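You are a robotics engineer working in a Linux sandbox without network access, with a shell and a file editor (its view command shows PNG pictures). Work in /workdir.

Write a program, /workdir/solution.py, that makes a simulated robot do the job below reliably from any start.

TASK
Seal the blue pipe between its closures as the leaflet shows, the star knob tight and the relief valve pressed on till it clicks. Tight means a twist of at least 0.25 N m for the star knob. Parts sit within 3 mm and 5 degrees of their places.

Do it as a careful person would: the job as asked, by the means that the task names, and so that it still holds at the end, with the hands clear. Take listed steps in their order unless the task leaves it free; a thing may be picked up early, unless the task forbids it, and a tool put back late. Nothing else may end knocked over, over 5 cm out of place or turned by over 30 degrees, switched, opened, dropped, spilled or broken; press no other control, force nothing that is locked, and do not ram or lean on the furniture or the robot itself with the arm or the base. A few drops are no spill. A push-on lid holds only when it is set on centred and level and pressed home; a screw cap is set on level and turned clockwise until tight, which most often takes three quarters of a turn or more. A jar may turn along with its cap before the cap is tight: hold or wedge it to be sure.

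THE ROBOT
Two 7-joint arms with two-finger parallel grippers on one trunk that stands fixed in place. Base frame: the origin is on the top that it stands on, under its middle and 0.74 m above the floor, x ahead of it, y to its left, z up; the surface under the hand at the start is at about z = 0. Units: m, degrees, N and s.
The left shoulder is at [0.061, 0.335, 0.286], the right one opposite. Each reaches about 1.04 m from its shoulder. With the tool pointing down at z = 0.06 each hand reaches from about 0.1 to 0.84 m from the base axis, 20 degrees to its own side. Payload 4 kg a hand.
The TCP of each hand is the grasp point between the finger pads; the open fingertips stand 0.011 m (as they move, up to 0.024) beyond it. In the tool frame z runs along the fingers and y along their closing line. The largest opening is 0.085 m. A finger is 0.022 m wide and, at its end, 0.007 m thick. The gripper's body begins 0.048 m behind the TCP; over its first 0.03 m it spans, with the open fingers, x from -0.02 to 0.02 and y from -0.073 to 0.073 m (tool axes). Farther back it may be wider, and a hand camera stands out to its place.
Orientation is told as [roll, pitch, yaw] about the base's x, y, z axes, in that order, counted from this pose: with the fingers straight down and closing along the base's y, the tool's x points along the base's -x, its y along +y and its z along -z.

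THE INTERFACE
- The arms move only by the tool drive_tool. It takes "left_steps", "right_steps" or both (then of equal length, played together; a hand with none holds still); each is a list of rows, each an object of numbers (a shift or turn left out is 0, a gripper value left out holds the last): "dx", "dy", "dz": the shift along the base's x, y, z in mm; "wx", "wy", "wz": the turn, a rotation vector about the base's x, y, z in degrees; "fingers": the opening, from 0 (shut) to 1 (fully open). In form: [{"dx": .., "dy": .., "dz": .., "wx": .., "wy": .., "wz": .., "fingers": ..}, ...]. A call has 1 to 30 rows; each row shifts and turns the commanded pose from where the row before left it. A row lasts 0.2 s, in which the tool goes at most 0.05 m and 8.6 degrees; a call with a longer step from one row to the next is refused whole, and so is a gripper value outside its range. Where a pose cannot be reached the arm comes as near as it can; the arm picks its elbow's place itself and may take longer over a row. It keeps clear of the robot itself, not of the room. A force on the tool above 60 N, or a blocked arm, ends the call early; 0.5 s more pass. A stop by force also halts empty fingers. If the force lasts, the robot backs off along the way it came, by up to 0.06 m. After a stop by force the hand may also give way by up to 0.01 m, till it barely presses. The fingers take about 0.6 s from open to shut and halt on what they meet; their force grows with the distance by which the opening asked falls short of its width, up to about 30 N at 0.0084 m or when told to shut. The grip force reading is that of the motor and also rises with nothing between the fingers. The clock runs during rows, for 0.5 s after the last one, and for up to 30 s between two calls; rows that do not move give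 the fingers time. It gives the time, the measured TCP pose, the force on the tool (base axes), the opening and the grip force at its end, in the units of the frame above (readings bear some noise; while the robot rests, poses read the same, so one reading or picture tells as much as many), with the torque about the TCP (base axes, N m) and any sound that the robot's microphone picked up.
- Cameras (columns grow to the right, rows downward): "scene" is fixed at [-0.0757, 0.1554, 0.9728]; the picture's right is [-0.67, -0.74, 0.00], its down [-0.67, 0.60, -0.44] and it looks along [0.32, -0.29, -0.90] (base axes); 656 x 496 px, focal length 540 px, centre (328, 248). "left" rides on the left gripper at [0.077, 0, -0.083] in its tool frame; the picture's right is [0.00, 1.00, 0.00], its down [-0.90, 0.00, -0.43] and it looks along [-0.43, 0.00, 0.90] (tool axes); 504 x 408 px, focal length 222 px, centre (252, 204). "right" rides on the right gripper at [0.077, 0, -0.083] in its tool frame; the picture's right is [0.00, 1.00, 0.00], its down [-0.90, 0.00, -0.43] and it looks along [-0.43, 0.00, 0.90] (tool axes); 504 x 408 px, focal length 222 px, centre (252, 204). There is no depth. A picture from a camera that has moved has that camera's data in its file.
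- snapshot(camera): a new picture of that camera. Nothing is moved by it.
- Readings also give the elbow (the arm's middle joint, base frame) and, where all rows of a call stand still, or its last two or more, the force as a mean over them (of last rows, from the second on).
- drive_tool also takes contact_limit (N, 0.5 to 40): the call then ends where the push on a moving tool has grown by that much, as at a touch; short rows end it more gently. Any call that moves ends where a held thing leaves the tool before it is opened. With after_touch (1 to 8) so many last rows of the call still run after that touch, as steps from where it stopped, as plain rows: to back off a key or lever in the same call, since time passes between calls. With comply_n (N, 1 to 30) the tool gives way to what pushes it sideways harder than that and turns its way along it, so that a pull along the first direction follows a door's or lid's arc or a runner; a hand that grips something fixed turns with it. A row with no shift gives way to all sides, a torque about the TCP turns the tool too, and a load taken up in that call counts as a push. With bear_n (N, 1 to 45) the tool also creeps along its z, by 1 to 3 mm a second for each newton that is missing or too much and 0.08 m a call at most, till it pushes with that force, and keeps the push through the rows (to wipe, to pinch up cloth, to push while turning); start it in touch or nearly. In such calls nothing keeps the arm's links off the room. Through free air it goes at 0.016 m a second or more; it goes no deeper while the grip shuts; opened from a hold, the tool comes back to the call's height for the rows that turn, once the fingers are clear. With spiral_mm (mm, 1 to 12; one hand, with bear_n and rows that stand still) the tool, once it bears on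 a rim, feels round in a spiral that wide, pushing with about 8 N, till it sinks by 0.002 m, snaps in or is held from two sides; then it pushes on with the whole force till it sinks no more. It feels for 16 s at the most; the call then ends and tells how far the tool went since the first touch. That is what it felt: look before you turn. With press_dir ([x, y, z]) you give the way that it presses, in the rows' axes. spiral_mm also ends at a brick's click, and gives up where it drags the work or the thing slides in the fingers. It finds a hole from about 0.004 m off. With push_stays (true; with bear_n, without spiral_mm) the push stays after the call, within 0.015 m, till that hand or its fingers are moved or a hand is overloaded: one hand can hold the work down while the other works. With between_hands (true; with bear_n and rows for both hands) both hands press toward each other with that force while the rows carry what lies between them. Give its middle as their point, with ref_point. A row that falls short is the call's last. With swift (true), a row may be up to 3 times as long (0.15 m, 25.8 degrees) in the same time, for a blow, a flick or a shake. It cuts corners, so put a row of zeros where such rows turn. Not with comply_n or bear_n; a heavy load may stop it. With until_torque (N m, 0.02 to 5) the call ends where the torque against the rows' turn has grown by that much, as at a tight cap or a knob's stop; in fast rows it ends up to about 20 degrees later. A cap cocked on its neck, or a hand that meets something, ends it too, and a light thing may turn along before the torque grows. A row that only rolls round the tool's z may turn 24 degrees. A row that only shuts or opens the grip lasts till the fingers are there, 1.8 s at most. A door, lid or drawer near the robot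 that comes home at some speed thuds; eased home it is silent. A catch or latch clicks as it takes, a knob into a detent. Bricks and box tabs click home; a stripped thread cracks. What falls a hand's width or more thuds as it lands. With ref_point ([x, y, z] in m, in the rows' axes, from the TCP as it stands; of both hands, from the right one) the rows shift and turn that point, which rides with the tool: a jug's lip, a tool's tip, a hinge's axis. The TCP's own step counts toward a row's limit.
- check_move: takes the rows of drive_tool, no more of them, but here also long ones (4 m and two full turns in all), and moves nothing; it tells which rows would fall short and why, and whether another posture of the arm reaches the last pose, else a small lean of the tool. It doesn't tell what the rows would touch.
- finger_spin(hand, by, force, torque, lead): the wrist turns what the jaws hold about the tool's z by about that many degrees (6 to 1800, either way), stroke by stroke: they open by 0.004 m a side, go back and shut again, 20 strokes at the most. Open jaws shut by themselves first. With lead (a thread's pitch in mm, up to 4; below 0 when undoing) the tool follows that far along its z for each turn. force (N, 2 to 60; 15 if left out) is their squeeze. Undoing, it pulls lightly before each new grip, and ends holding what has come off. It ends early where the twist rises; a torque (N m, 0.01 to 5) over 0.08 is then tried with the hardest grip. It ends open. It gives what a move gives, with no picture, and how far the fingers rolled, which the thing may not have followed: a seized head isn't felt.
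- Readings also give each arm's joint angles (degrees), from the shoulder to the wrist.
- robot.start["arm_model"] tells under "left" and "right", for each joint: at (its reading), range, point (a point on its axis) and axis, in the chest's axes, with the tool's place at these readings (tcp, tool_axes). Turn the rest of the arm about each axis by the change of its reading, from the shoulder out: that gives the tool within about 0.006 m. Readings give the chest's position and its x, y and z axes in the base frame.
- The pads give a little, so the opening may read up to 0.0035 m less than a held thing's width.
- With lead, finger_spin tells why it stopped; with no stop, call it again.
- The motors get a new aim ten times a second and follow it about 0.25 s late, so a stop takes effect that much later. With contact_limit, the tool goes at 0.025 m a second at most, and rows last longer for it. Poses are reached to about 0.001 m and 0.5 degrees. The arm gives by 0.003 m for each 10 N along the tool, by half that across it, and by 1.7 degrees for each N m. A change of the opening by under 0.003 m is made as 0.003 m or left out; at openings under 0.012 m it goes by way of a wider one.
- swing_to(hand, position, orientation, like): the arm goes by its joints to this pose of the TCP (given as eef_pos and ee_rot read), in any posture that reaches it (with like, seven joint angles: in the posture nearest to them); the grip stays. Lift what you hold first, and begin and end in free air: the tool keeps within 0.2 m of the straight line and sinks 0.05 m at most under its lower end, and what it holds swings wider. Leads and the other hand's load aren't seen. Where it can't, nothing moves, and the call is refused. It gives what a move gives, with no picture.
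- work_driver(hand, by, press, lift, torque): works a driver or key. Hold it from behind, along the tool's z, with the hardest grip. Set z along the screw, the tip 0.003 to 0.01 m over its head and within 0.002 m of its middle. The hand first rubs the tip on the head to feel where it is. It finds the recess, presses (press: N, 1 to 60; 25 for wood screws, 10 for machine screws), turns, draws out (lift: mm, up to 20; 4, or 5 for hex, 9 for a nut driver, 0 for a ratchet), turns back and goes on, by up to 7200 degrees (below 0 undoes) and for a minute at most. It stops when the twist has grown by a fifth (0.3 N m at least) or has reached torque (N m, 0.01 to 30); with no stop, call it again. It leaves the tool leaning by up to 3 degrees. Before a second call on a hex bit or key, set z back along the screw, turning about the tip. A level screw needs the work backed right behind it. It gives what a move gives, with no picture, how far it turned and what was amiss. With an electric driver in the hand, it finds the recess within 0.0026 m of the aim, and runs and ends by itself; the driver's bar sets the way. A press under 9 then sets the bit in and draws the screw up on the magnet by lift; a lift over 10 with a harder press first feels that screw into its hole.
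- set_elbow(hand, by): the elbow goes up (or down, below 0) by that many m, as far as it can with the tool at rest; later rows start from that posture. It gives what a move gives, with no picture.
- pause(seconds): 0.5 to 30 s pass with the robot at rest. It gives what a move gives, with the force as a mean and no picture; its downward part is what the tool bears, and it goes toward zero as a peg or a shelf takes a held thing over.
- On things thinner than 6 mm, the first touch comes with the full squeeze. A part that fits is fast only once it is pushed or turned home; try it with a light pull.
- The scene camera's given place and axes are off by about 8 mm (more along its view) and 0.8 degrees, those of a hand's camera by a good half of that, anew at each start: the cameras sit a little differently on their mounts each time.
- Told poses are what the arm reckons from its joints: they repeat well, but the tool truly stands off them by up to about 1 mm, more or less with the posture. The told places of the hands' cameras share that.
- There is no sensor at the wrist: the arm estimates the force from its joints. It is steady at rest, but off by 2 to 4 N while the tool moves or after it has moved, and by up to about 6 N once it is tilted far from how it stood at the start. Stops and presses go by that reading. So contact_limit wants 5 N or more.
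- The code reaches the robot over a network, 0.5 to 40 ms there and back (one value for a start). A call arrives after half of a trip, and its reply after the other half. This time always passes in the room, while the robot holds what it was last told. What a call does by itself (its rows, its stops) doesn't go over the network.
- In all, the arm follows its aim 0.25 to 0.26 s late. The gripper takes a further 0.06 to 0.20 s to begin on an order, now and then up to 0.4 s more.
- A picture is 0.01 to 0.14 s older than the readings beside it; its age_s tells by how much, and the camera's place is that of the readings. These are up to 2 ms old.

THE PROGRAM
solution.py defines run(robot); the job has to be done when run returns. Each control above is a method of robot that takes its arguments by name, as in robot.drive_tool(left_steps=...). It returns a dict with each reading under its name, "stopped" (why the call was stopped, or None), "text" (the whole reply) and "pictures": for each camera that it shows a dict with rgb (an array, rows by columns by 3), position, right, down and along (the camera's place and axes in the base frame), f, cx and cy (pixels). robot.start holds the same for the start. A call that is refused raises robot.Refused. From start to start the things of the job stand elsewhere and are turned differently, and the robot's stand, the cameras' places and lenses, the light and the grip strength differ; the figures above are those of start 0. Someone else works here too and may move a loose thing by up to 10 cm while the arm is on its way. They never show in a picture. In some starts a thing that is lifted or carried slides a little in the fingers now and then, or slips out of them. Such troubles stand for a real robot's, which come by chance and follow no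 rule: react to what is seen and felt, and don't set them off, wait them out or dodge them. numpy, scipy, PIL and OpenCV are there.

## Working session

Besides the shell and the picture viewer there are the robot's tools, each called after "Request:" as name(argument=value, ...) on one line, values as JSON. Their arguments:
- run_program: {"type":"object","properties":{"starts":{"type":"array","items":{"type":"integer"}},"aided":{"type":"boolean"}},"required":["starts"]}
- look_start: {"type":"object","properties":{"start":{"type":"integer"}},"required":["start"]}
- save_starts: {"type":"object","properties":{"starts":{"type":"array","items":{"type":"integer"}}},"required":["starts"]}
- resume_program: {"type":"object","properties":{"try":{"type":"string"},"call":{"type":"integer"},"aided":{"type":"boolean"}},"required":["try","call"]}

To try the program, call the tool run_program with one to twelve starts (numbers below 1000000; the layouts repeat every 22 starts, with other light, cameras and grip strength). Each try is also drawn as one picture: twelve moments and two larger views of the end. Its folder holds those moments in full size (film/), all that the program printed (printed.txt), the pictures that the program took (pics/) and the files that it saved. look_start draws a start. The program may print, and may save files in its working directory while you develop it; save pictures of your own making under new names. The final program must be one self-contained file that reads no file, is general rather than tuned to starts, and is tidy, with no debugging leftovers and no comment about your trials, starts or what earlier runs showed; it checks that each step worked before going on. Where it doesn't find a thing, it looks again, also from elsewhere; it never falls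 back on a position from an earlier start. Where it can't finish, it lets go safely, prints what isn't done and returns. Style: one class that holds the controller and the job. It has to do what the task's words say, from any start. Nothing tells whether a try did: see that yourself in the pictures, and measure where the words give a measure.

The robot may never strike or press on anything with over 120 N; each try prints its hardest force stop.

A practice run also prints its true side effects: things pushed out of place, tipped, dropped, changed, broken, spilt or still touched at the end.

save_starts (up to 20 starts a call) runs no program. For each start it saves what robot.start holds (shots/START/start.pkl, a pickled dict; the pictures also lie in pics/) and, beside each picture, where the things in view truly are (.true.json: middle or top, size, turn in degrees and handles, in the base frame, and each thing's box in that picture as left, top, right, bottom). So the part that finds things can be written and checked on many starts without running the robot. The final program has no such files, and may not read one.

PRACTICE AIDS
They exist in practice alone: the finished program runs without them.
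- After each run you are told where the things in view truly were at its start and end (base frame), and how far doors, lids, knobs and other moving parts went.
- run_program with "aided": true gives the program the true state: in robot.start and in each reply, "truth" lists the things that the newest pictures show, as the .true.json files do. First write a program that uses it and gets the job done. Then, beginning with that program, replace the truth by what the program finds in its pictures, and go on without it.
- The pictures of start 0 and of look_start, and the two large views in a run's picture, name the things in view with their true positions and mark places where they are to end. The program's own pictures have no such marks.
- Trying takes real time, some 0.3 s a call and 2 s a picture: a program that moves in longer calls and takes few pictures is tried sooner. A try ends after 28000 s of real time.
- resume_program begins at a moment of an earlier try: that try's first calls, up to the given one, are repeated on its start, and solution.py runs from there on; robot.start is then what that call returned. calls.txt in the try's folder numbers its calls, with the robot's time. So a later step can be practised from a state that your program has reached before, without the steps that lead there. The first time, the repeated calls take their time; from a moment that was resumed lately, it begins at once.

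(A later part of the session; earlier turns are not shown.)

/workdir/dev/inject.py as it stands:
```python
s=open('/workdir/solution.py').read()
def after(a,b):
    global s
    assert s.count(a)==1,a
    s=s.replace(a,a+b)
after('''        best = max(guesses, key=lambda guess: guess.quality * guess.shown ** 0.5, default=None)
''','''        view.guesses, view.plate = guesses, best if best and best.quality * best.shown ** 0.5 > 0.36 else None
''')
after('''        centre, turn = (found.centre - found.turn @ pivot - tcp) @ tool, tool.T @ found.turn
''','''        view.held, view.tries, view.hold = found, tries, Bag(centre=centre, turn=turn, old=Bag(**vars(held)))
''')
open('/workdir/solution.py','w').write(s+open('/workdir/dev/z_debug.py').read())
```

View /tmp/w.png

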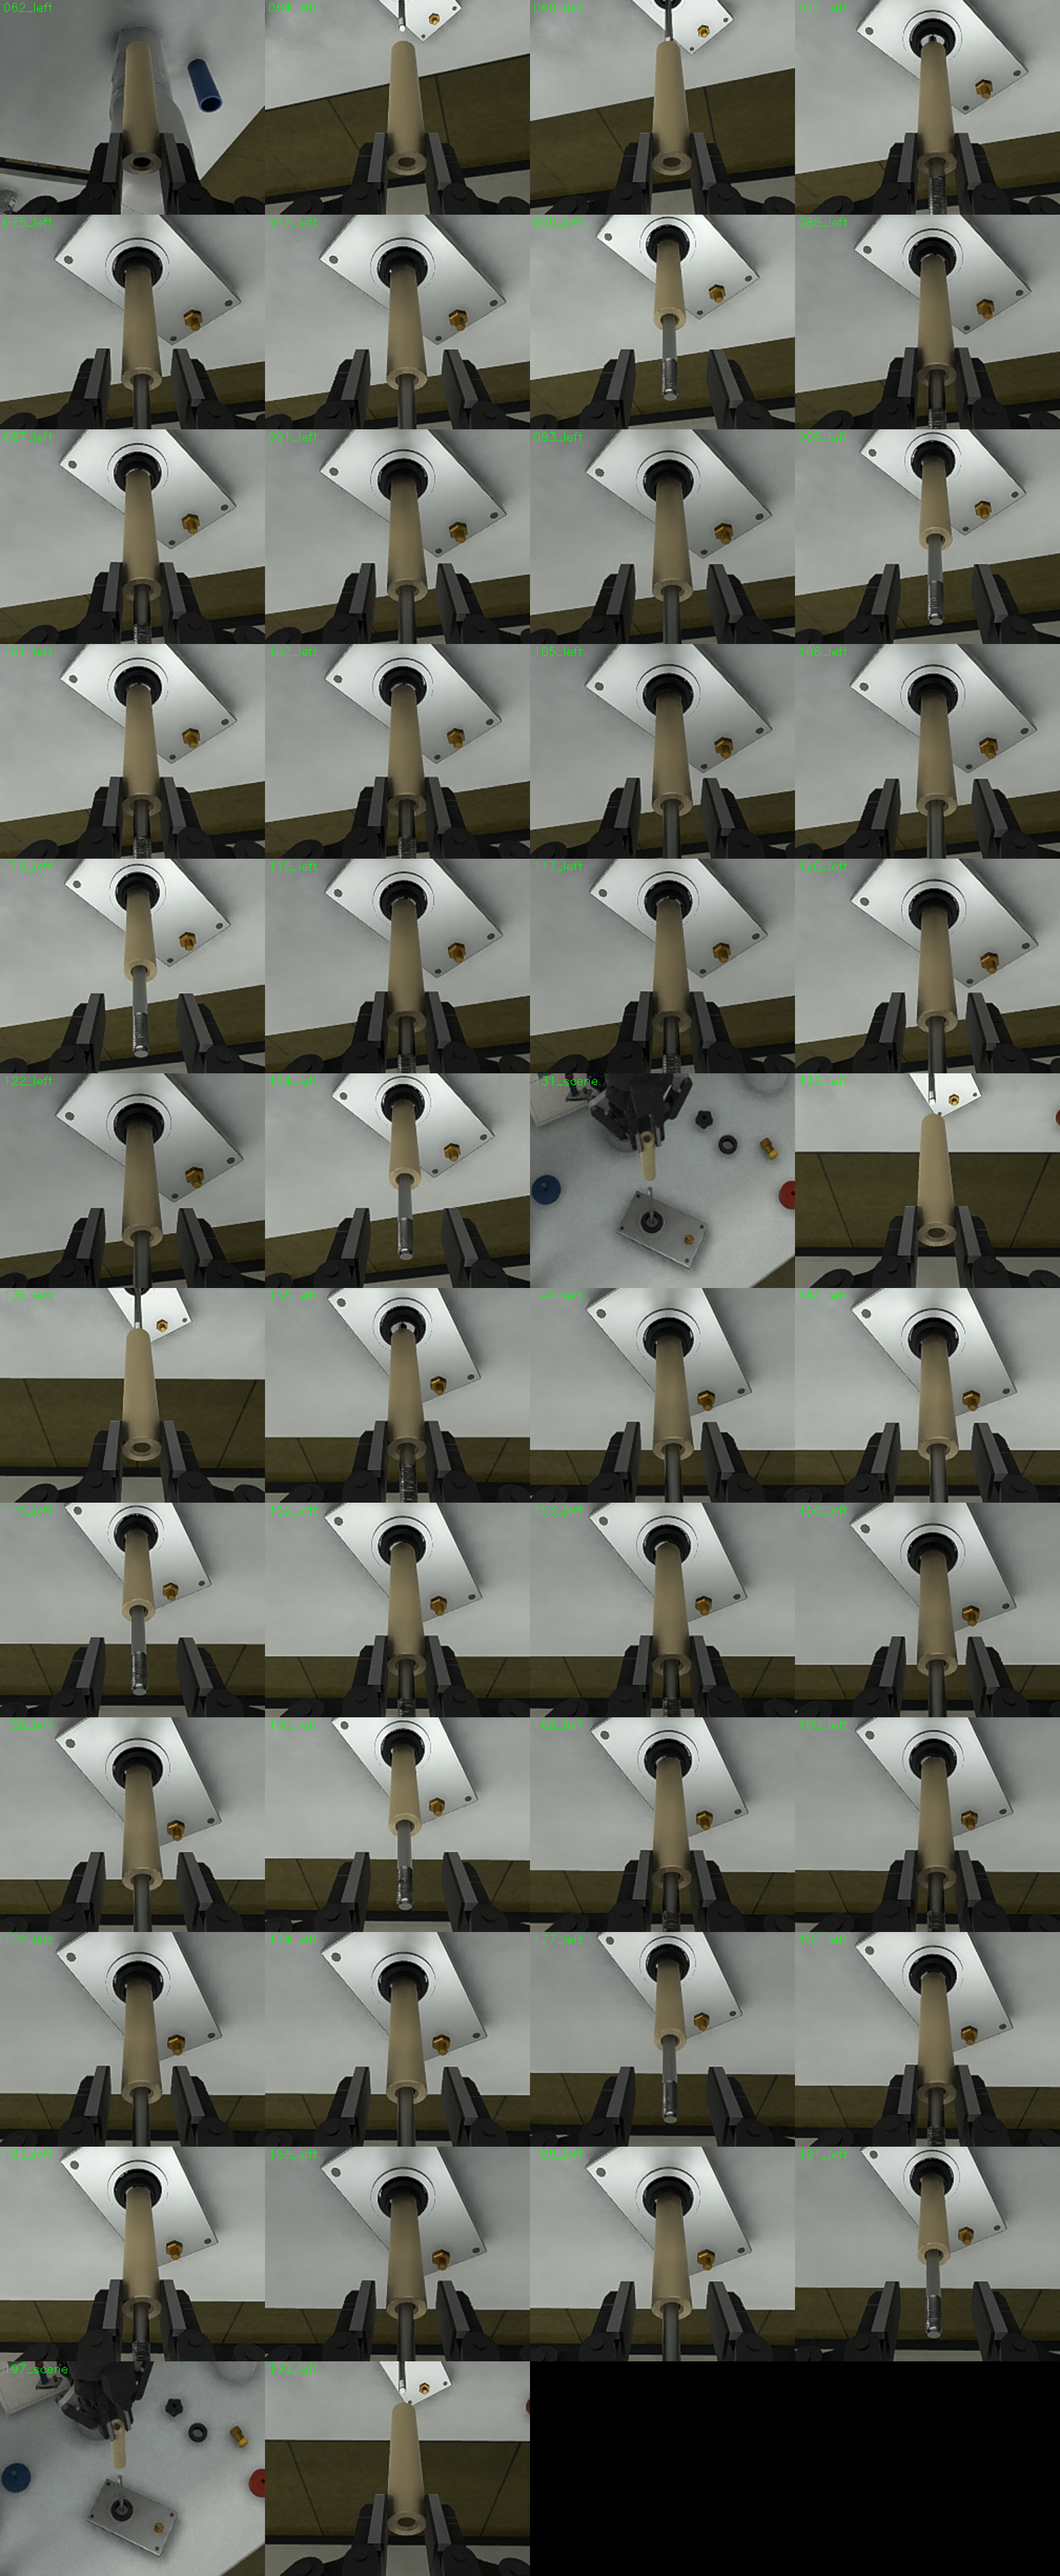

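```bash
cd /workdir; cat runs/046_start105/pics/301_left.json; echo; grep -n "SEAT\|Setback" runs/047_start104/debug.txt | cut -c1-200 | head; grep -h "SEAT filler" runs/04[0-7]_*/debug.txt | awk '{print $5, $10}' | sort -n | tr '\n' ';'
```

```text
{"position": [0.1758, 0.2728, 0.3741], "right": [-0.7058, 0.7084, 0.0047], "down": [0.5459, 0.5482, -0.6336], "along": [-0.4515, -0.4445, -0.7736], "f": 222.3, "cx": 252.0, "cy": 204.0, "age_s": 0.025}
41:Setback: the seal slipped out of the hand
77:Setback: the seal is not where it was
137:      SEAT lower seal foot 19.4 (rest 20.0, home 20.0) q0.76 s0.53 [-1.5  0.1] tilt 1  e[-2.2 -1.  -0.6]
162:Setback: the filler core slipped out of the hand
217:      SEAT filler core foot 20.8 (rest 20.0, home 20.0) q0.65 s1.00 [-0.8 -0.1] tilt 2  e[-0.5 -1.1  0.8]
242:Setback: the pipe slipped out of the hand
353:Setback: the pipe, the base plate or the leaflet is not to be found
461:Setback: the pipe, the base plate or the leaflet is not to be found
572:Setback: the pipe, the base plate or the leaflet is not to be found
689:Setback: the pipe, the base plate or the leaflet is not to be found
18.8 q0.62;19.7 q0.63;19.7 q0.67;19.8 q0.55;19.8 q0.62;19.9 q0.62;19.9 q0.65;20.0 q0.58;20.0 q0.61;20.0 q0.63;20.0 q0.63;20.1 q0.58;20.2 q0.54;20.2 q0.57;20.2 q0.62;20.2 q0.62;20.3 q0.61;20.3 q0.69;20.3 q0.73;20.3 q0.74;20.3 q0.74;20.4 q0.61;20.5 q0.61;20.5 q0.64;20.5 q0.68;20.5 q0.69;20.6 q0.63;20.6 q0.65;20.6 q0.71;20.6 q0.71;20.7 q0.62;20.7 q0.64;20.8 q0.65;21.0 q0.64;21.0 q0.76;21.1 q0.66;21.2 q0.57;21.2 q0.66;21.3 q0.52;21.3 q0.60;22.7 q0.56;33.4 q0.62;34.5 q0.64;
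```

```bash
cd /workdir; ls; ls dev; wc -l src/*.py; cat dev/mk.sh; diff -rq src /tmp/src_046; ls runs | tail -20
```

```text
dev
pics
runs
shots
solution.py
src
start0
S.npy
am6.py
c1.py
c2.py
c3.py
c4.py
cache.py
cal.pkl
collect.py
core1.py
crop.py
data.py
det.pkl
ed.py
exp1.py
fitgrip.py
g1.py
g10.py
g2.py
g3.py
g4.py
g5.py
g6.py
g7.py
g8.py
g9.py
h1.py
h2.py
h3.py
h4.py
h5.py
h6.py
i1.py
inject.py
job1.py
job2.py
kin0.py
lay.py
lay0.pkl
lay1.pkl
lib0.py
m1.py
m2.py
m3.py
meas.py
mk.sh
mkres.py
mont.py
mt.py
n2.py
n3.py
n4.py
near.pkl
near.py
o1.py
o2.py
o3.py
o4.py
o5.py
o6.py
o7.py
o8.py
o9.py
off.py
ov.py
ov2.py
ovh.py
p1.py
pic.py
pl1.py
q1.py
q2.py
q3.py
q4.py
q5.py
q6.py
q7.py
q8.py
q9.py
r1.py
r2.py
r3.py
r4.py
replay.py
rows.pkl
rows2.pkl
rows3.pkl
s1.py
s2.py
scenes.pkl
scenes.py
show.sh
stuck.pkl
tr.py
tri.py
truth.py
u1.py
u2.py
u3.py
u4.py
u5.py
v1.py
v10.py
v11.py
v12.py
v13.py
v14.py
v15.py
v16.py
v17.py
v18.py
v19.py
v2.py
v20.py
v21.py
v3.py
v4.py
v5.py
v6.py
v7.py
v8.py
v9.py
vis1.py
z_debug.py
z_drag.py
z_drop.py
z_edge.py
z_flip.py
z_lean.py
z_nudge.py
z_pass.py
z_seal.py
z_torque.py
   633 src/a_head.py
   132 src/b_robot.py
   185 src/c_see.py
   290 src/d_move.py
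   634 src/e_job.py
  1874 total
#!/bin/bash
cd /workdir; cat src/[a-e]_*.py > solution.py
[ "$1" = final ] || python3 dev/inject.py
python3 -c "import ast;ast.parse(open('/workdir/solution.py').read())" && awk 'length>120{print FILENAME": "FNR" too long"}' src/*.py
045_start20
045_start23
045_start3
045_start4
045_start8
045_start9
046_start100
046_start101
046_start102
046_start103
046_start104
046_start105
046_start106
046_start107
046_start108
046_start109
046_start110
047_start104
047_start105
047_start109
```

```bash
cd /workdir; cat src/a_head.py src/b_robot.py
```

```text
"""Assembles the pipe pressure test rig in the order of its leaflet.

Parts are found by colour and measured by fitting their outlines to single pictures. The arms travel above
everything on the bench and come down only along straight lines that were checked for clearance.
Lengths are in metres, except in the tables of shapes, which are in millimetres.
"""
from contextlib import suppress
from itertools import product

import cv2
import numpy as np
from scipy.ndimage import minimum_filter1d
from scipy.spatial.transform import Rotation


class Bag:
    """A record of named values."""

    def __init__(self, **values):
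        vars(self).update(values)


class Setback(Exception):
    """A step did not work out and has to be begun again."""


class NoWay(Setback):
    """An arm cannot travel to a posture. Nothing has been touched."""


# Geometry

UP = np.array([0.0, 0.0, 1.0])
FLAT = np.array([1.0, 1.0, 0.0])


def unit(vectors):
    return vectors / np.maximum(np.linalg.norm(vectors, axis=-1, keepdims=True), 1e-12)


def turned(yaw, pitch=0.0, roll=0.0):
    return Rotation.from_euler("xyz", np.stack(np.broadcast_arrays(roll, pitch, yaw), -1), degrees=True).as_matrix()


def heading(vector):
    return np.degrees(np.arctan2(vector[1], vector[0]))


def angle_between(one, other):
    return np.degrees(np.arccos(np.clip(one @ other, -1, 1)))


def levelled(axis, rotation):
    """The rotation nearest to this one that points the axis straight up."""
    normal = np.cross(rotation @ axis, UP)
    return Rotation.from_rotvec(unit(normal) * angle_between(rotation @ axis, UP), degrees=True).as_matrix() @ rotation


def from_segment(points, start, end):
    span = np.subtract(end, start) + 1e-9
    share = np.clip(((points - start) * span).sum(-1) / (span * span).sum(-1), 0, 1)
    return np.linalg.norm(points - start - share[..., None] * span, axis=-1)


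def lathe(*profile, x=0.0, y=0.0, sides=36):
    """Corners of a convex turned shape, from (radius, height) pairs."""
    angles = np.pi / 2 + np.arange(sides) * 2 * np.pi / sides
    return np.vstack([np.c_[x + r * np.cos(angles), y + r * np.sin(angles), np.full(sides, z)]
                      for r, z in profile]) / 1000


def block(xs, ys, zs):
    return np.stack(np.meshgrid(xs, ys, zs), -1).reshape(-1, 3) / 1000


def body(colour, *pieces, kind="solid"):
    """Convex pieces whose joint outline shows in pictures; other kinds are a "bore" and single "edges"."""
    return Bag(colour=colour, pieces=pieces, kind=kind)


def drum(centre, axis, radius, length):
    """The signed distance from a cylinder, as a function of points."""
    def distance(points):
        along = (points - centre) @ axis
        across = np.sqrt(np.maximum(((points - centre) ** 2).sum(-1) - along ** 2, 0)) - radius
        along = np.abs(along) - length / 2
        return np.hypot(np.maximum(along, 0), np.maximum(across, 0)) + np.minimum(np.maximum(along, across), 0)
    return distance


def wedge(pose, faces):
    """The signed distance from a convex solid with faces (nx, ny, nz, offset), as a function of points."""
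    faces = np.array(faces, float)
    return lambda points: ((points - pose.centre) @ (pose.turn @ faces[:, :3].T) - faces[:, 3]).max(-1)


# The robot

HANDS = ("left", "right")
OTHER = {"left": "right", "right": "left"}
WITHOUT_PADS, WITH_PADS = slice(38), slice(52)  # Which of an arm's balls have to keep clear of an obstacle.
FINGERS_DOWN = np.diag([-1.0, 1.0, -1.0])
FULL_OPENING = 0.085
PAD_HALF_WIDTH = 0.011
LEVERS = np.array([0.5, 0.55, 0.4, 0.45, 0.25, 0.3, 0.08])  # About how far each joint moves the hand per radian.
# The trunk as capsules (start, end, radius), and the edges of an open finger in the tool frame.
TRUNK = [((0, 0, 0), (0, 0, 0.02), 0.06), ((-0.09, 0, 0.09), (0.055, 0, 0.09), 0.036),
         ((0, 0, 0.1), (-0.165, 0, 0.71), 0.03), ((-0.13, -0.07, 0.82), (-0.13, 0.07, 0.82), 0.09)]
OPEN_FINGER = np.reshape([
    (-10.73, 42.6, -23.99, -10.67, 42.6, 4.99), (-5.44, 42.6, 10.9, 5.75, 42.6, 10.88),
    (10.42, 42.56, 8.31, 9.91, 48.82, 9.19), (7.06, 55.92, -4.81, 7.03, 56, -21.31),
    (10.72, 25.1, -53.58, 10.35, 33.68, -43.54), (10.38, 8.45, -48.41, 10.27, 14.87, -48.35),
    (10.39, 1.34, -50.16, 10.37, 6.84, -48.67), (10.56, 15.25, -49.05, 10.47, 15.28, -50.49),
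    (8.15, 16.93, -50.02, 7.84, 20.6, -51.7), (7.4, 60.95, -31.31, 7.39, 66.32, -33.28),
    (8.52, 20.55, -52.23, 8.25, 22.91, -54.25)], (-1, 2, 3)) / 1000
OPEN_JAWS = body("dark", *OPEN_FINGER, *OPEN_FINGER[:, ::-1] * (1, -1, 1), kind="edges")


def pointing(yaw, tilt, roll=0.0):
    """The tool's rotation, counted from the fingers pointing straight down."""
    return turned(yaw, tilt, roll) @ FINGERS_DOWN


def fingertip(width):
    """How far the fingers reach beyond the TCP at this opening."""
    return 0.011 + 0.92 * (np.sqrt(0.0572 ** 2 - (width / 2 - 0.0047) ** 2) - 0.0429)


def toe(rotation, half_width):
    """The lowest point of the shut fingers, in the tool frame."""
    return np.array([half_width * np.clip(-rotation[2, 0] / 0.1, -1, 1), 0, fingertip(0)])


def hand_balls(width):
    """Balls (x, y, z, radius) that fill the hand in the tool frame: those of the pads, and all others."""
    tip, half = fingertip(width), width / 2
    pad = [(x, half + 0.0035, tip - back, 0.0045) for x in (-0.007, 0.007) for back in (0.004, 0.016, 0.03)]
    pad += [(0, half + 0.007, tip - 0.024, 0.008)]
    side = [(0, half + 0.012, tip - 0.046, 0.016), (0, half + 0.016, tip - 0.064, 0.018), (0, 0.046, -0.075, 0.02),
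            (0, 0.014, -0.068, 0.02), (0.05, 0.024, -0.172, 0.026), (-0.043, 0.008, -0.091, 0.016),
            (-0.043, 0.008, -0.107, 0.016)]
    middle = [(0.082, 0, -0.096, 0.02), (0.055, 0, -0.112, 0.012), (0.022, 0, -0.105, 0.017),
              (-0.022, 0, -0.105, 0.017), (0, 0, -0.122, 0.042), (0, 0, -0.16, 0.043), (0, 0, -0.2, 0.043),
              (0, 0, -0.24, 0.043), (0, 0, -0.275, 0.048), (0, 0, -0.31, 0.054)]
    mirror = (1, -1, 1, 1)
    return np.vstack([pad, np.multiply(pad, mirror)]), np.vstack([side, np.multiply(side, mirror), middle])


def hand_pieces(width):
    """Convex pieces of the hand, in the tool frame, that stand in its own camera's picture."""
    tip, half = 1000 * fingertip(width), 500 * width
    pad = block((-11, 11), (half, half + 13), (tip - 38, tip))
    link = np.vstack([block((-14, 14), (half, half + 26), tip - 40), block((-19, 19), (12, 66), -66)])
    return [pad, link, pad * (1, -1, 1), link * (1, -1, 1), block((-20, 20), (-45, 45), (-70, -50))]


# The things of the job

def part(name, colour, radius, length, *pieces, bore=(), pitches=(0, 90), usual=1, spins=(0,), count=1, alike=False,
         underside=None):
    """A round part about its z axis. It rests at one of the pitches, mostly the first; alike ends may be swapped.

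    Its underside may be marked by a coloured ring, which shows once that side faces the camera well enough.
    """
    bodies = [body(colour, *pieces)] + [body(colour, *bore, kind="bore")] * bool(bore)
    return Bag(name=name, colour=colour, radius=radius / 1000, length=length / 1000, bodies=bodies,
               corners=np.vstack(pieces), pitches=pitches, usual=usual, spins=spins, count=count, alike=alike,
               slender=length > 2 * radius, underside=underside)


SEAL = part("seal", "black", 20, 16, lathe((20, -8), (20, 0)), lathe((15.7, 0), (15.7, 6), (14, 8)),
            bore=(lathe((11.7, -8)), lathe((12, 8))), pitches=(0, 180, 90), usual=2, count=2)
CORE = part("filler core", "cream", 10.5, 114, lathe((10.5, -57), (10.5, 56), (9.5, 57)), alike=True)
PIPE = part("pipe", "blue", 20, 120, lathe((20, -60), (20, 60)), alike=True)
CLOSURE = part("top closure", "red", 26, 20, lathe((26, -10), (26, 9), (25, 10)), pitches=(0, 90, 180),
               underside=Bag(colour="dark", circles=[lathe((radius, -9)) for radius in (19.5, 20.5, 21.5)],
                             beside=lathe((16, -6)), facing=0.3))
KNOB = part("star knob", "black", 19, 23, lathe((16.3, -1), (16.3, 9.4), (14.4, 11.5)), lathe((9, -11.5), (9, 0)),
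            *(lathe((7.5, -1), (7.5, 9.4), (5.6, 11.5), x=-11.9, sides=16) @ turned(72 * lobe) for lobe in range(5)),
            pitches=(0, 53, 90, 180), spins=(0, 24, 48),
            underside=Bag(colour="brass", circles=[lathe((7, -11.5)), lathe((6, -8))], beside=lathe((14, 0)),
                          facing=-0.2))
VALVE = part("relief valve", "brass", 11, 40, lathe((9.9, -20), (11.2, -18.7), (11.2, -7.3), (9.9, -6)),
             lathe((8.7, -10), (8.7, 14)), lathe((9.5, 10), (10.8, 11.3), (10.8, 18.7), (9.5, 20)),
             pitches=(0, 90, 180), usual=2)
PEG = part("peg", "blue", 30, 8, lathe((30, -4), (30, 4)), pitches=(0,))
PIN = Bag(radius=0.005, length=0.058)  # A cylinder about the peg's middle that takes in its pin.
PARTS = (SEAL, PEG, CORE, PIPE, CLOSURE, KNOB, VALVE)
LEANS = (35, 60, 120, 145)  # About such are the pitches of a short part that fell and leans on something.

ROD = Bag(x=-0.022, radius=0.004, top=0.187)
NIPPLE = Bag(x=0.058, radius=0.01, top=0.04)
PLATE_TOP = 0.02
PLATE_FACES = [(1, 0, 0, 0.08), (-1, 0, 0, 0.08), (0, 1, 0, 0.045), (0, -1, 0, 0.045), (0, 0, 1, PLATE_TOP)]
PLATE_HOLES = [(x, y) for x in (-70, 70) for y in (-35, 35)]
PLATE_BODIES = [body("black", *(lathe((4, 20), x=x, y=y, sides=16) for x, y in PLATE_HOLES)),
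                body(None, block((-79.5, 79.5), (-44.5, 44.5), 19))]
NIPPLE_BODY = body("brass", lathe((10, 20), (10, 26), x=58, sides=6), lathe((5, 26), (5, 38), (3.5, 40), x=58))
PLATE_MARKS = [("brass", lathe((0, 28), x=58, sides=1)[0], lathe((22, 28), x=58, sides=8))] + [
    ("black", lathe((0, 20), x=x, y=y, sides=1)[0], lathe((7.5, 20), x=x, y=y, sides=8)) for x, y in PLATE_HOLES]

LEAFLET_LEAN = turned(0, 0, 60)
LEAFLET_FACES = [(1, 0, 0, 0.21), (-1, 0, 0, 0.21), (0, 1, 0, 0.193), (*LEAFLET_LEAN[:, 2], 0), (0, 0, 1, 0.265)]
LEAFLET_SHEET = block(np.linspace(-210, 210, 8), np.linspace(0, 305, 6), 0) @ LEAFLET_LEAN.T
LEAFLET_MARKS = [(colour, LEAFLET_LEAN @ (x, y, 0) / 1000, lathe((ring, 0), x=x, y=y, sides=8) @ LEAFLET_LEAN.T)
                 for colour, x, y, ring in [
                     ("red", -51, 138, 26), ("red", 50, 105, 26), ("red", -11, 172, 16), ("red", -109, 70, 18),
                     ("blue", -109, 42, 22), ("blue", 148, 232, 22), ("blue", 120, 140, 28), ("blue", -154, 104, 24),
                     ("brass", 147, 42, 18), ("brass", 155, 140, 18), ("black", -154, 140, 22),
                     ("black", 50, 141, 20), ("black", -51, 226, 24), ("black", -113, 172, 16),
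                     ("black", 92, 172, 16), ("black", -11, 262, 16), ("black", -155, 199, 24),
                     ("black", 85, 42, 28)]]
WALL_VIEWS = 10  # So many pictures settle where the wall is.
# The strip along the wall where bottles and boxes stand, and rows of spots across it.
STRIP_FACES = [(0, -1, 0, 0.15), (0, 0, 1, 0.18)]
STRIP_STOPS = np.linspace(-1.1, 1.1, 221)
STRIP_ROWS = np.array([block(1000 * stop, np.arange(-135, 0, 10), 0) for stop in STRIP_STOPS])


# The steps and how their parts are held

CLUTTER = 0.205  # Nothing loose is higher than this.
CRUISE = 0.235  # Hands and their loads travel at least this high.
STANDOFF = 0.08  # The hands wait this far apart before and after one takes a part from the other.
TIGHTENING_TORQUE = 0.45
AROUND = np.vstack([np.zeros(3), turned([0, 180, 60, 240, 120, 300])[:, :, 0]])
SLANTS = (0, -15, 15, -30, 30, -38, 38, -45, 45, -55, 55, -65, 65)  # Below 0, the hand's camera is on the low side.
LYING_SLANTS = (90, -90, 75, -75, 105, -105)
NUDGING_TILTS = (0, -20, 20, -35, 35, -50, 50, -65, 65)
# What may have become of a part between the pads: it stayed, it slid down, or it swivelled.
SLIPS = [Bag(drop=0, swivel=0, spread=(0.0002, 0.0007, 0.0002, 0.01, 0.004), reaches=(4, 3), doubt=0)] + [
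    Bag(drop=drop, swivel=0, spread=(0.0005, 0.0007, 0.002, 0.01, 0.02), reaches=(8, 4, 3), doubt=0.07)
    for drop in (0.002, 0.007, 0.013)] + [
    Bag(drop=0, swivel=swivel, spread=(0.004, 0.0007, 0.002, 0.01, 0.2), reaches=(16, 8, 4, 3), doubt=0.15)
    for swivel in (0, -30, 30)]


def task(name, kind, post, foot, width, low, deep=0, proud=0, play=0, sunk=0, catches=False, flipped=False, force=10,
         slants=SLANTS):
    """A step of the leaflet.

    The part's foot ends at this height, and stands proud of it until it is turned or pressed home. It has this play
    on its post, and is sunk this far into a socket, on whose rim it may catch.
    It is held where it has this width, the fingers this low above its foot and this deep past its axis.
    """
    return Bag(name=name, kind=kind, post=post, foot=foot / 1000, rest=(foot + proud) / 1000, width=width / 1000,
               low=low / 1000, deep=deep / 1000, play=play / 1000, rim=(foot + sunk) / 1000 if sunk else 0,
               catches=catches, turn=turned(0, 180 * flipped), force=force, slants=slants,
               squeeze=(width - 7) / 1000 if kind is SEAL else 0)


STEPS = [task("lower seal", SEAL, ROD, foot=20, width=31.4, low=8.5, play=7, sunk=4.5, catches=True,
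              slants=(-38, -45, -55, -65)),
         task("filler core", CORE, ROD, foot=20, width=21, low=98, deep=8),
         task("pipe", PIPE, ROD, foot=28, width=40, low=100, deep=8, play=5),
         task("upper seal", SEAL, ROD, foot=140, width=40, low=9.5, play=7, sunk=8, flipped=True),
         task("top closure", CLOSURE, ROD, foot=152, width=52, low=5),
         task("star knob", KNOB, ROD, foot=172, width=36, low=10, proud=7, force=6, slants=(0,)),
         task("relief valve", VALVE, NIPPLE, foot=28, width=21.4, low=26, proud=5.5)]


def inverted(step):
    """The step as it would be for its part upside down."""
    if step.kind is SEAL:
        return next(other for other in STEPS if other.kind is SEAL and other is not step)
    return Bag(**{**vars(step), "turn": turned(0, 180), "low": 0.003 if step.kind is KNOB else step.low})


def lies(turn):
    """Whether a part that is turned so rests on its side or leans."""
    return abs(turn[2, 2]) < 0.97


def hold_for(step, hand, slant, lying=False):
    """The part's pose in the tool frame at which the tool has this slant once the part is upright.

    A slender part that is lying is taken so that the fingers clear the bench.
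    """
    kind, tip, upright = step.kind, fingertip(step.width), pointing(0, slant)
    if lying and kind.slender:
        sine, cosine = np.abs(upright[2, [2, 0]])
        anchor = np.array([0, 0, tip - min((kind.radius - 0.002 - PAD_HALF_WIDTH * sine) / cosine, 0.008)])
        height = kind.length - 0.014
    else:
        anchor = np.array([0 if step.deep else -0.008 * np.clip(slant / 20, -1, 1), 0, tip - step.deep])
        lowest = min(upright[2] @ (x, 0, tip) for x in (-PAD_HALF_WIDTH, PAD_HALF_WIDTH))
        height = step.low + upright[2] @ anchor - lowest
    return Bag(hand=hand, centre=anchor + (kind.length / 2 - height) * upright[2], turn=upright.T @ step.turn)


def stances(thing, top, slant):
< truncated lines 292-497 >
...them."""
    best, yaws = Bag(score=0.0), np.arange(0.0, 360.0, 2.0)
    for colour in {mark[0] for mark in marks} & {"red", "brass"}:
        for blob in blobs(view, colour, view.cover > 0):
            for middle in (mark[1] for mark in marks if mark[0] == colour):
                spot = at_height(view, centroid(blob), middle[2])
                if np.linalg.norm(spot) < 1.2:
                    centres = spot - turned(yaws) @ middle
                    scores = spotted(view, marks, centres, yaws)
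                    if scores.max() > best.score:
                        best = Bag(score=scores.max(), centre=centres[scores.argmax()], yaw=yaws[scores.argmax()])
    if best.score > 0:
        size = np.mean([np.linalg.norm(ring - middle, axis=1).mean() for _, middle, ring in marks])
        centres = best.centre + 0.25 * size * random.normal(size=(600, 3)) * FLAT
        yaws = best.yaw + 100 * size * random.normal(size=600)
        scores = spotted(view, marks, centres, yaws)
        top = np.argsort(-scores)[:12]
        best = Bag(score=scores.max(), centre=centres[top].mean(0), turn=turned(yaws[top].mean()))
    return best


def on_plate(plate, point):
    """Whether the point lies over the base plate."""
    return bool(plate) and wedge(plate, PLATE_FACES[:4])(point) < 0


def sunk_in(plate, thing):
    """Whether a part as it was sighted would clearly reach into the base plate."""
    corners = thing.centre + thing.kind.corners @ thing.turn.T
    return bool(plate) and wedge(plate, PLATE_FACES)(corners).min() < -0.004 - thing.error - plate.error


def resting(view, kind, blob, turn, floor=None):
    """The part put down so that it covers the patch, and how well it does. One that fell may be on the base plate."""
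    if floor is None:
        raised = kind in view.fallen and resting(view, kind, blob, turn, PLATE_TOP)
        return raised if raised and on_plate(view.known_plate, raised.centre) else resting(view, kind, blob, turn, 0)
    corners = kind.corners @ turn.T
    pixel = aim = centroid(blob)
    for _ in range(2):
        centre = at_height(view, pixel, floor - corners[:, 2].min())
        polygon = cv2.convexHull(project(view, centre + corners).astype(np.float32))
        pixel = pixel + aim - centroid(polygon)
    shared = cv2.intersectConvexConvex(blob, polygon)[0]
    overlap = shared / (cv2.contourArea(blob) + cv2.contourArea(polygon) - shared)
    return Bag(kind=kind, centre=centre, turn=turn, overlap=overlap)


def rests(view, kind, blob):
    """The ways in which a part may rest to make this patch."""
    if kind is CORE:
        guess = resting(view, kind, blob, np.eye(3), PEG.length)
        around = project(view, guess.centre * FLAT + lathe((21, 8), sides=12))
        if np.median(sample(view.like[PEG.colour], around)) > 0.2:
            return [guess]
    guesses, pitches = [], kind.pitches + LEANS * (kind in view.fallen and not kind.slender)
    for pitch in pitches if resting(view, kind, blob, np.eye(3)).overlap > 0.15 else ():
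        yaws = range(0, 360, 30) if pitch % 90 else [0]
        if pitch == 90:
            yaw = max(range(0, 180, 15), key=lambda a: resting(view, kind, blob, turned(a, 90)).overlap)
            yaws = [yaw] if kind.alike else [yaw, yaw + 180]
        guesses += [resting(view, kind, blob, turned(yaw, pitch) @ turned(spin))
                    for yaw, spin in product(yaws, kind.spins)]
    return guesses


def uncertainty(view, point):
    """How far off a point on the bench may be that is placed by this picture."""
    sight = point - view.origin
    return view.doubt * (sight @ sight) / max(-sight[2] - 0.03, 0.005)


def ring_shows(view, thing):
    """How clearly (from -1 to 1) the ring on the part's underside shows, or 0 if it is not expected to."""
    ring = thing.kind.underside
    if not ring or unit(thing.centre - view.origin) @ thing.turn[:, 2] < ring.facing:
        return 0
    points = thing.centre + np.array([ring.beside, *ring.circles]) @ thing.turn.T
    like = likeness(sample(view.rgb, project(view, points)), ring.colour)
    return np.clip(np.median(like[1:].max(0) - like[0]) / 0.15 - 1.3, -1, 1)


def beyond_edge(view, point):
    """Whether the picture shows more of the dark floor than of the bench top around this point."""
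    around = point * FLAT + lathe((40, 0))
    return np.mean(visible(view, around) & (likeness(sample(view.rgb, project(view, around)), "dark") > 1.4)) > 0.5


def measure(view, thing):
    """Fits a resting part to the picture.

    An unusual rest is believed less readily unless the part has fallen, and so is leaning on something.
    A ring that has once shown clearly keeps counting, as it is faint from afar.
    """
    kind, pitch = thing.kind, round(angle_between(thing.turn[:, 2], UP))
    leans = pitch not in kind.pitches
    roll, spin = 0.5 * (kind is KNOB and pitch == 90), 0.3 * (kind is KNOB or lies(thing.turn))
    found = fit(view, kind.bodies, thing.centre, thing.turn, [0.01, 0.01, 0, roll, 0.15 * leans, spin],
                turned(heading(thing.turn[:, 2])))
    if leans:
        before, after = (kind.corners @ np.c_[thing.turn[2], found.turn[2]]).min(0)
        found.centre = at_height(view, project(view, found.centre), thing.centre[2] + before - after)
    found.kind, found.error = kind, uncertainty(view, found.centre) / max(found.shown, 0.1) ** 2
    unusual = leans or pitch not in kind.pitches[:kind.usual] and kind not in view.fallen
    ringed = any(old.ring > 0.5 and same_spot(old, found) and same_rest(old, found) for old in view.known_parts)
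    found.ring = 1 if ringed else ring_shows(view, found)
    found.credit = found.quality * (found.shown ** 0.5 + 0.4 * found.ring) - 0.12 * unusual
    found.credit -= 0.5 * beyond_edge(view, found.centre) + 0.3 * sunk_in(view.known_plate, found)
    return found


def same_rest(one, other):
    """Whether two sightings show the same kind of part with its axis the same way."""
    agreement = one.turn[:, 2] @ other.turn[:, 2]
    alike = one.kind is other.kind and lies(one.turn) == lies(other.turn)
    return alike and (abs(agreement) if one.kind.alike else agreement) > 0.8


def same_spot(one, other):
    """Whether two sightings are too near each other to be of different things."""
    reach = min(one.error + other.error + one.kind.radius, 0.06) if one.kind.colour == other.kind.colour else 0.015
    return np.linalg.norm(one.centre - other.centre) < reach


def recognise(view, blob, kinds):
    """The part that explains a patch best. The lead that it has over its rivals is handed on between pictures."""
    guesses, known = [guess for kind in kinds for guess in rests(view, kind, blob)], view.known_parts
    least = max([0.62] + [guess.overlap - 0.15 for guess in guesses])
    found = [measure(view, guess) for guess in guesses if guess.overlap >= least]
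    found += [measure(view, old) for old in known if old.kind in kinds and any(same_spot(old, new) for new in found)]
    for thing in found:
        thing.lead = thing.credit + max((old.lead for old in known if same_spot(old, thing) and same_rest(old, thing)),
                                        default=0)
    best = max(found, key=lambda thing: thing.lead, default=None)
    if best:
        best.lead = min([0.15] + [best.lead - rival.lead for rival in found if not same_rest(rival, best)])
    return best


class PipeTestJob:
    """Controls both arms and does the job."""

    def __init__(self, robot):
        self.robot, self.state = robot, robot.start
        self.random = np.random.default_rng(0)
        self.arms = {hand: self.read_arm(hand) for hand in HANDS}
        self.mounts = {hand: Bag(pictures=[]) for hand in HANDS}
        self.feet = np.array([UP, *(arm.shoulder for arm in self.arms.values())]) * FLAT
        self.landmarks = self.feet  # Points that are known to be on the bench.
        self.plate = self.leaflet = self.wall = self.held = self.hold = None
        self.loose, self.seated, self.fallen, self.viewpoints, self.nudged_from = [], [], [], [], []
        self.dead_ends = {hand: [] for hand in HANDS}
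        self.failures, self.clicked = 0, False
        centres, radii = (np.concatenate(both) for both in zip(*map(self.body_of, HANDS)))
        ways = turned(np.arange(0, 360, 30))[:, :, 0]
        extents = (centres @ ways.T + radii[:, None]).max(0).clip(0.3) + 0.04
        self.first_room = wedge(Bag(centre=0, turn=np.eye(3)), np.c_[ways, extents])
        self.search_around = (self.position("left") + self.position("right")) / 4

    # Readings and kinematics

    def position(self, hand):
        return np.array(self.state[hand + "_eef_pos"])

    def rotation(self, hand):
        roll, pitch, yaw = self.state[hand + "_ee_rot"]
        return pointing(yaw, pitch, roll)

    def joints(self, hand):
        return np.radians(self.state[hand + "_joint angles"])

    def width(self, hand):
        return self.state[hand + "_grip_width"]

    def grip_force(self, hand):
        return self.state[hand + "_grip_force"]

    def upward_force(self, hand):
        return self.state[hand + "_contact_force"][2]

    def read_arm(self, hand):
        """The arm's model in the base frame."""
        model, chest = self.state["arm_model"][hand], np.array(self.state["chest position"])
        arm = Bag(at=np.radians(model["at"]), points=model["point"] + chest, axes=unit(np.array(model["axis"])),
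                  tcp=model["tcp"] + chest, tool=Rotation.from_matrix(np.transpose(model["tool_axes"])).as_matrix())
        arm.low, arm.high = np.radians(model["range"]).T
        arm.cross = np.cross(np.eye(3), arm.axes[:, None])
        tcp, tool, points, axes = (x[0] for x in self.forward(arm, np.zeros((1, 7))))
        arm.shoulder = np.append(points[0, :2], points[1, 2])
        arm.lengths = np.diff([*points[1::2, 2], tcp[2]])
        arm.signs, arm.upright = np.sign(axes.sum(1)), tool
        return arm

    @staticmethod
    def forward(arm, joints):
        """TCP, tool axes, joint points and joint axes for each row of joint angles."""
        turn, shift = np.tile(np.eye(3), (len(joints), 1, 1)), np.zeros((len(joints), 3))
        points, axes = [], []
        for i, angle in enumerate((joints - arm.at).T[:, :, None, None]):
            points.append(turn @ arm.points[i] + shift)
            axes.append(turn @ arm.axes[i])
            cross = arm.cross[i]
            turn = turn @ (np.eye(3) + np.sin(angle) * cross + (1 - np.cos(angle)) * (cross @ cross))
            shift = points[-1] - turn @ arm.points[i]
        return turn @ arm.tcp + shift, turn @ arm.tool, np.stack(points, 1), np.stack(axes, 1)

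    def converge(self, arm, joints, position, rotation, rounds):
        """The nearest joint angles that reach the poses, and the room left to the limits (below 0: not reached)."""
        for step in range(rounds + 1):
            tcp, tool, points, axes = self.forward(arm, joints)
            error = np.hstack([position - tcp, np.cross(tool, rotation, axis=-2).sum(-1) / 2])
            if step < rounds:
                rates = np.concatenate([np.cross(axes, tcp[:, None] - points), axes], 2)
                normal = rates.transpose(0, 2, 1) @ rates + 2e-5 * np.eye(6)
                joints = joints + np.clip((rates @ np.linalg.solve(normal, error[..., None]))[..., 0], -0.3, 0.3)
        room = np.minimum(joints - arm.low, arm.high - joints).min(1)
        return joints, np.where(np.linalg.norm(error, axis=1) < 1e-3, room, -1.0)

    def postures(self, arm, position, rotation, swivels=(0, -25, 25)):
        """Elbow-up solutions for the poses, and the index of the pose that each belongs to."""
        def euler(matrix, flip):
            sign = np.where(flip, -1.0, 1.0)
            return [np.arctan2(sign * matrix[:, 1, 2], sign * matrix[:, 0, 2]),
                    sign * np.arccos(np.clip(matrix[:, 2, 2], -1, 1)),
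                    np.arctan2(sign * matrix[:, 2, 1], -sign * matrix[:, 2, 0])]

        upper, fore, hand = arm.lengths
        index, swivel, flip = (x.ravel() for x in np.meshgrid(np.arange(len(position)), np.radians(swivels), [0, 1]))
        reach = position[index] - hand * rotation[index, :, 2] - arm.shoulder
        span, along = np.linalg.norm(reach, axis=1, keepdims=True), unit(reach)
        cosine = np.clip((upper ** 2 + span ** 2 - fore ** 2) / (2 * upper * span), -1, 1)
        above = unit(UP - along * along[:, 2:])
        outward = np.cos(swivel)[:, None] * above + np.sin(swivel)[:, None] * np.cross(along, above)
        first = cosine * along + np.sqrt(1 - cosine ** 2) * outward
        second, hinge = unit(reach - upper * first), np.cross(outward, along)
        shoulder, elbow = (np.stack([np.cross(hinge, link), hinge, link], 2) for link in (first, second))
        wrist = elbow.transpose(0, 2, 1) @ rotation[index] @ arm.upright.T
        bend = np.arccos(np.clip((first * second).sum(1), -1, 1))
        joints = arm.signs * np.stack([*euler(shoulder, shoulder[:, 2, 0] > 0), bend, *euler(wrist, flip)], 1)
        near = (bend > 0.3) & (np.abs(joints[:, 4]) < 2.4) & np.all((joints > arm.low) & (joints < arm.high), 1)
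        index = index[near]
        joints, room = self.converge(arm, joints[near], position[index], rotation[index], 3)
        return joints[room > 0.06], index[room > 0.06]

    def track(self, arm, joints, shift):
        """The joint angles along a straight shift of the tool, and the least room to the limits on the way."""
        position, rotation = self.forward(arm, joints)[:2]
        count = int(np.linalg.norm(shift, axis=-1).max(initial=0) / 0.025) + 1
        path, room = [joints], np.ones(len(joints))
        for step in range(1, count + 1):
            joints, left = self.converge(arm, joints, position + shift * step / count, rotation, 2)
            smooth = (np.abs(joints - path[-1]).max(1) < 0.35) & (joints[:, 3] > 0.3)
            room = np.minimum(room, np.where(smooth, left, -1))
            path.append(joints)
        return np.stack(path, 1), room

    def balls(self, hand, joints, width):
        """Balls that fill the upper arm (7), the forearm (7), the hand (24), its pads (14) and what it holds."""
        tcp, tool, points, _ = self.forward(self.arms[hand], joints)
        local = np.vstack(hand_balls(width)[::-1])
        if self.held and self.held.hand == hand:
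            kind = self.held.kind
            along = np.linspace(-1, 1, 5)[:, None] * max(kind.length / 2 - kind.radius / 2, 0)
            local = np.vstack([local, np.c_[self.held.centre + along * self.held.turn[:, 2], [kind.radius] * 5]])
        share = np.linspace(0, 1, 8)[:-1, None]
        shoulder, elbow, wrist = (points[:, i, None] for i in (1, 3, 5))
        centres = np.concatenate([elbow + share * (shoulder - elbow), wrist + (1 - share) * (elbow - wrist),
                                  tcp[:, None] + local[:, :3] @ tool.transpose(0, 2, 1)], 1)
        return centres, np.concatenate([np.full(7, 0.055), [0.06], np.full(6, 0.046), local[:, 3]])
```

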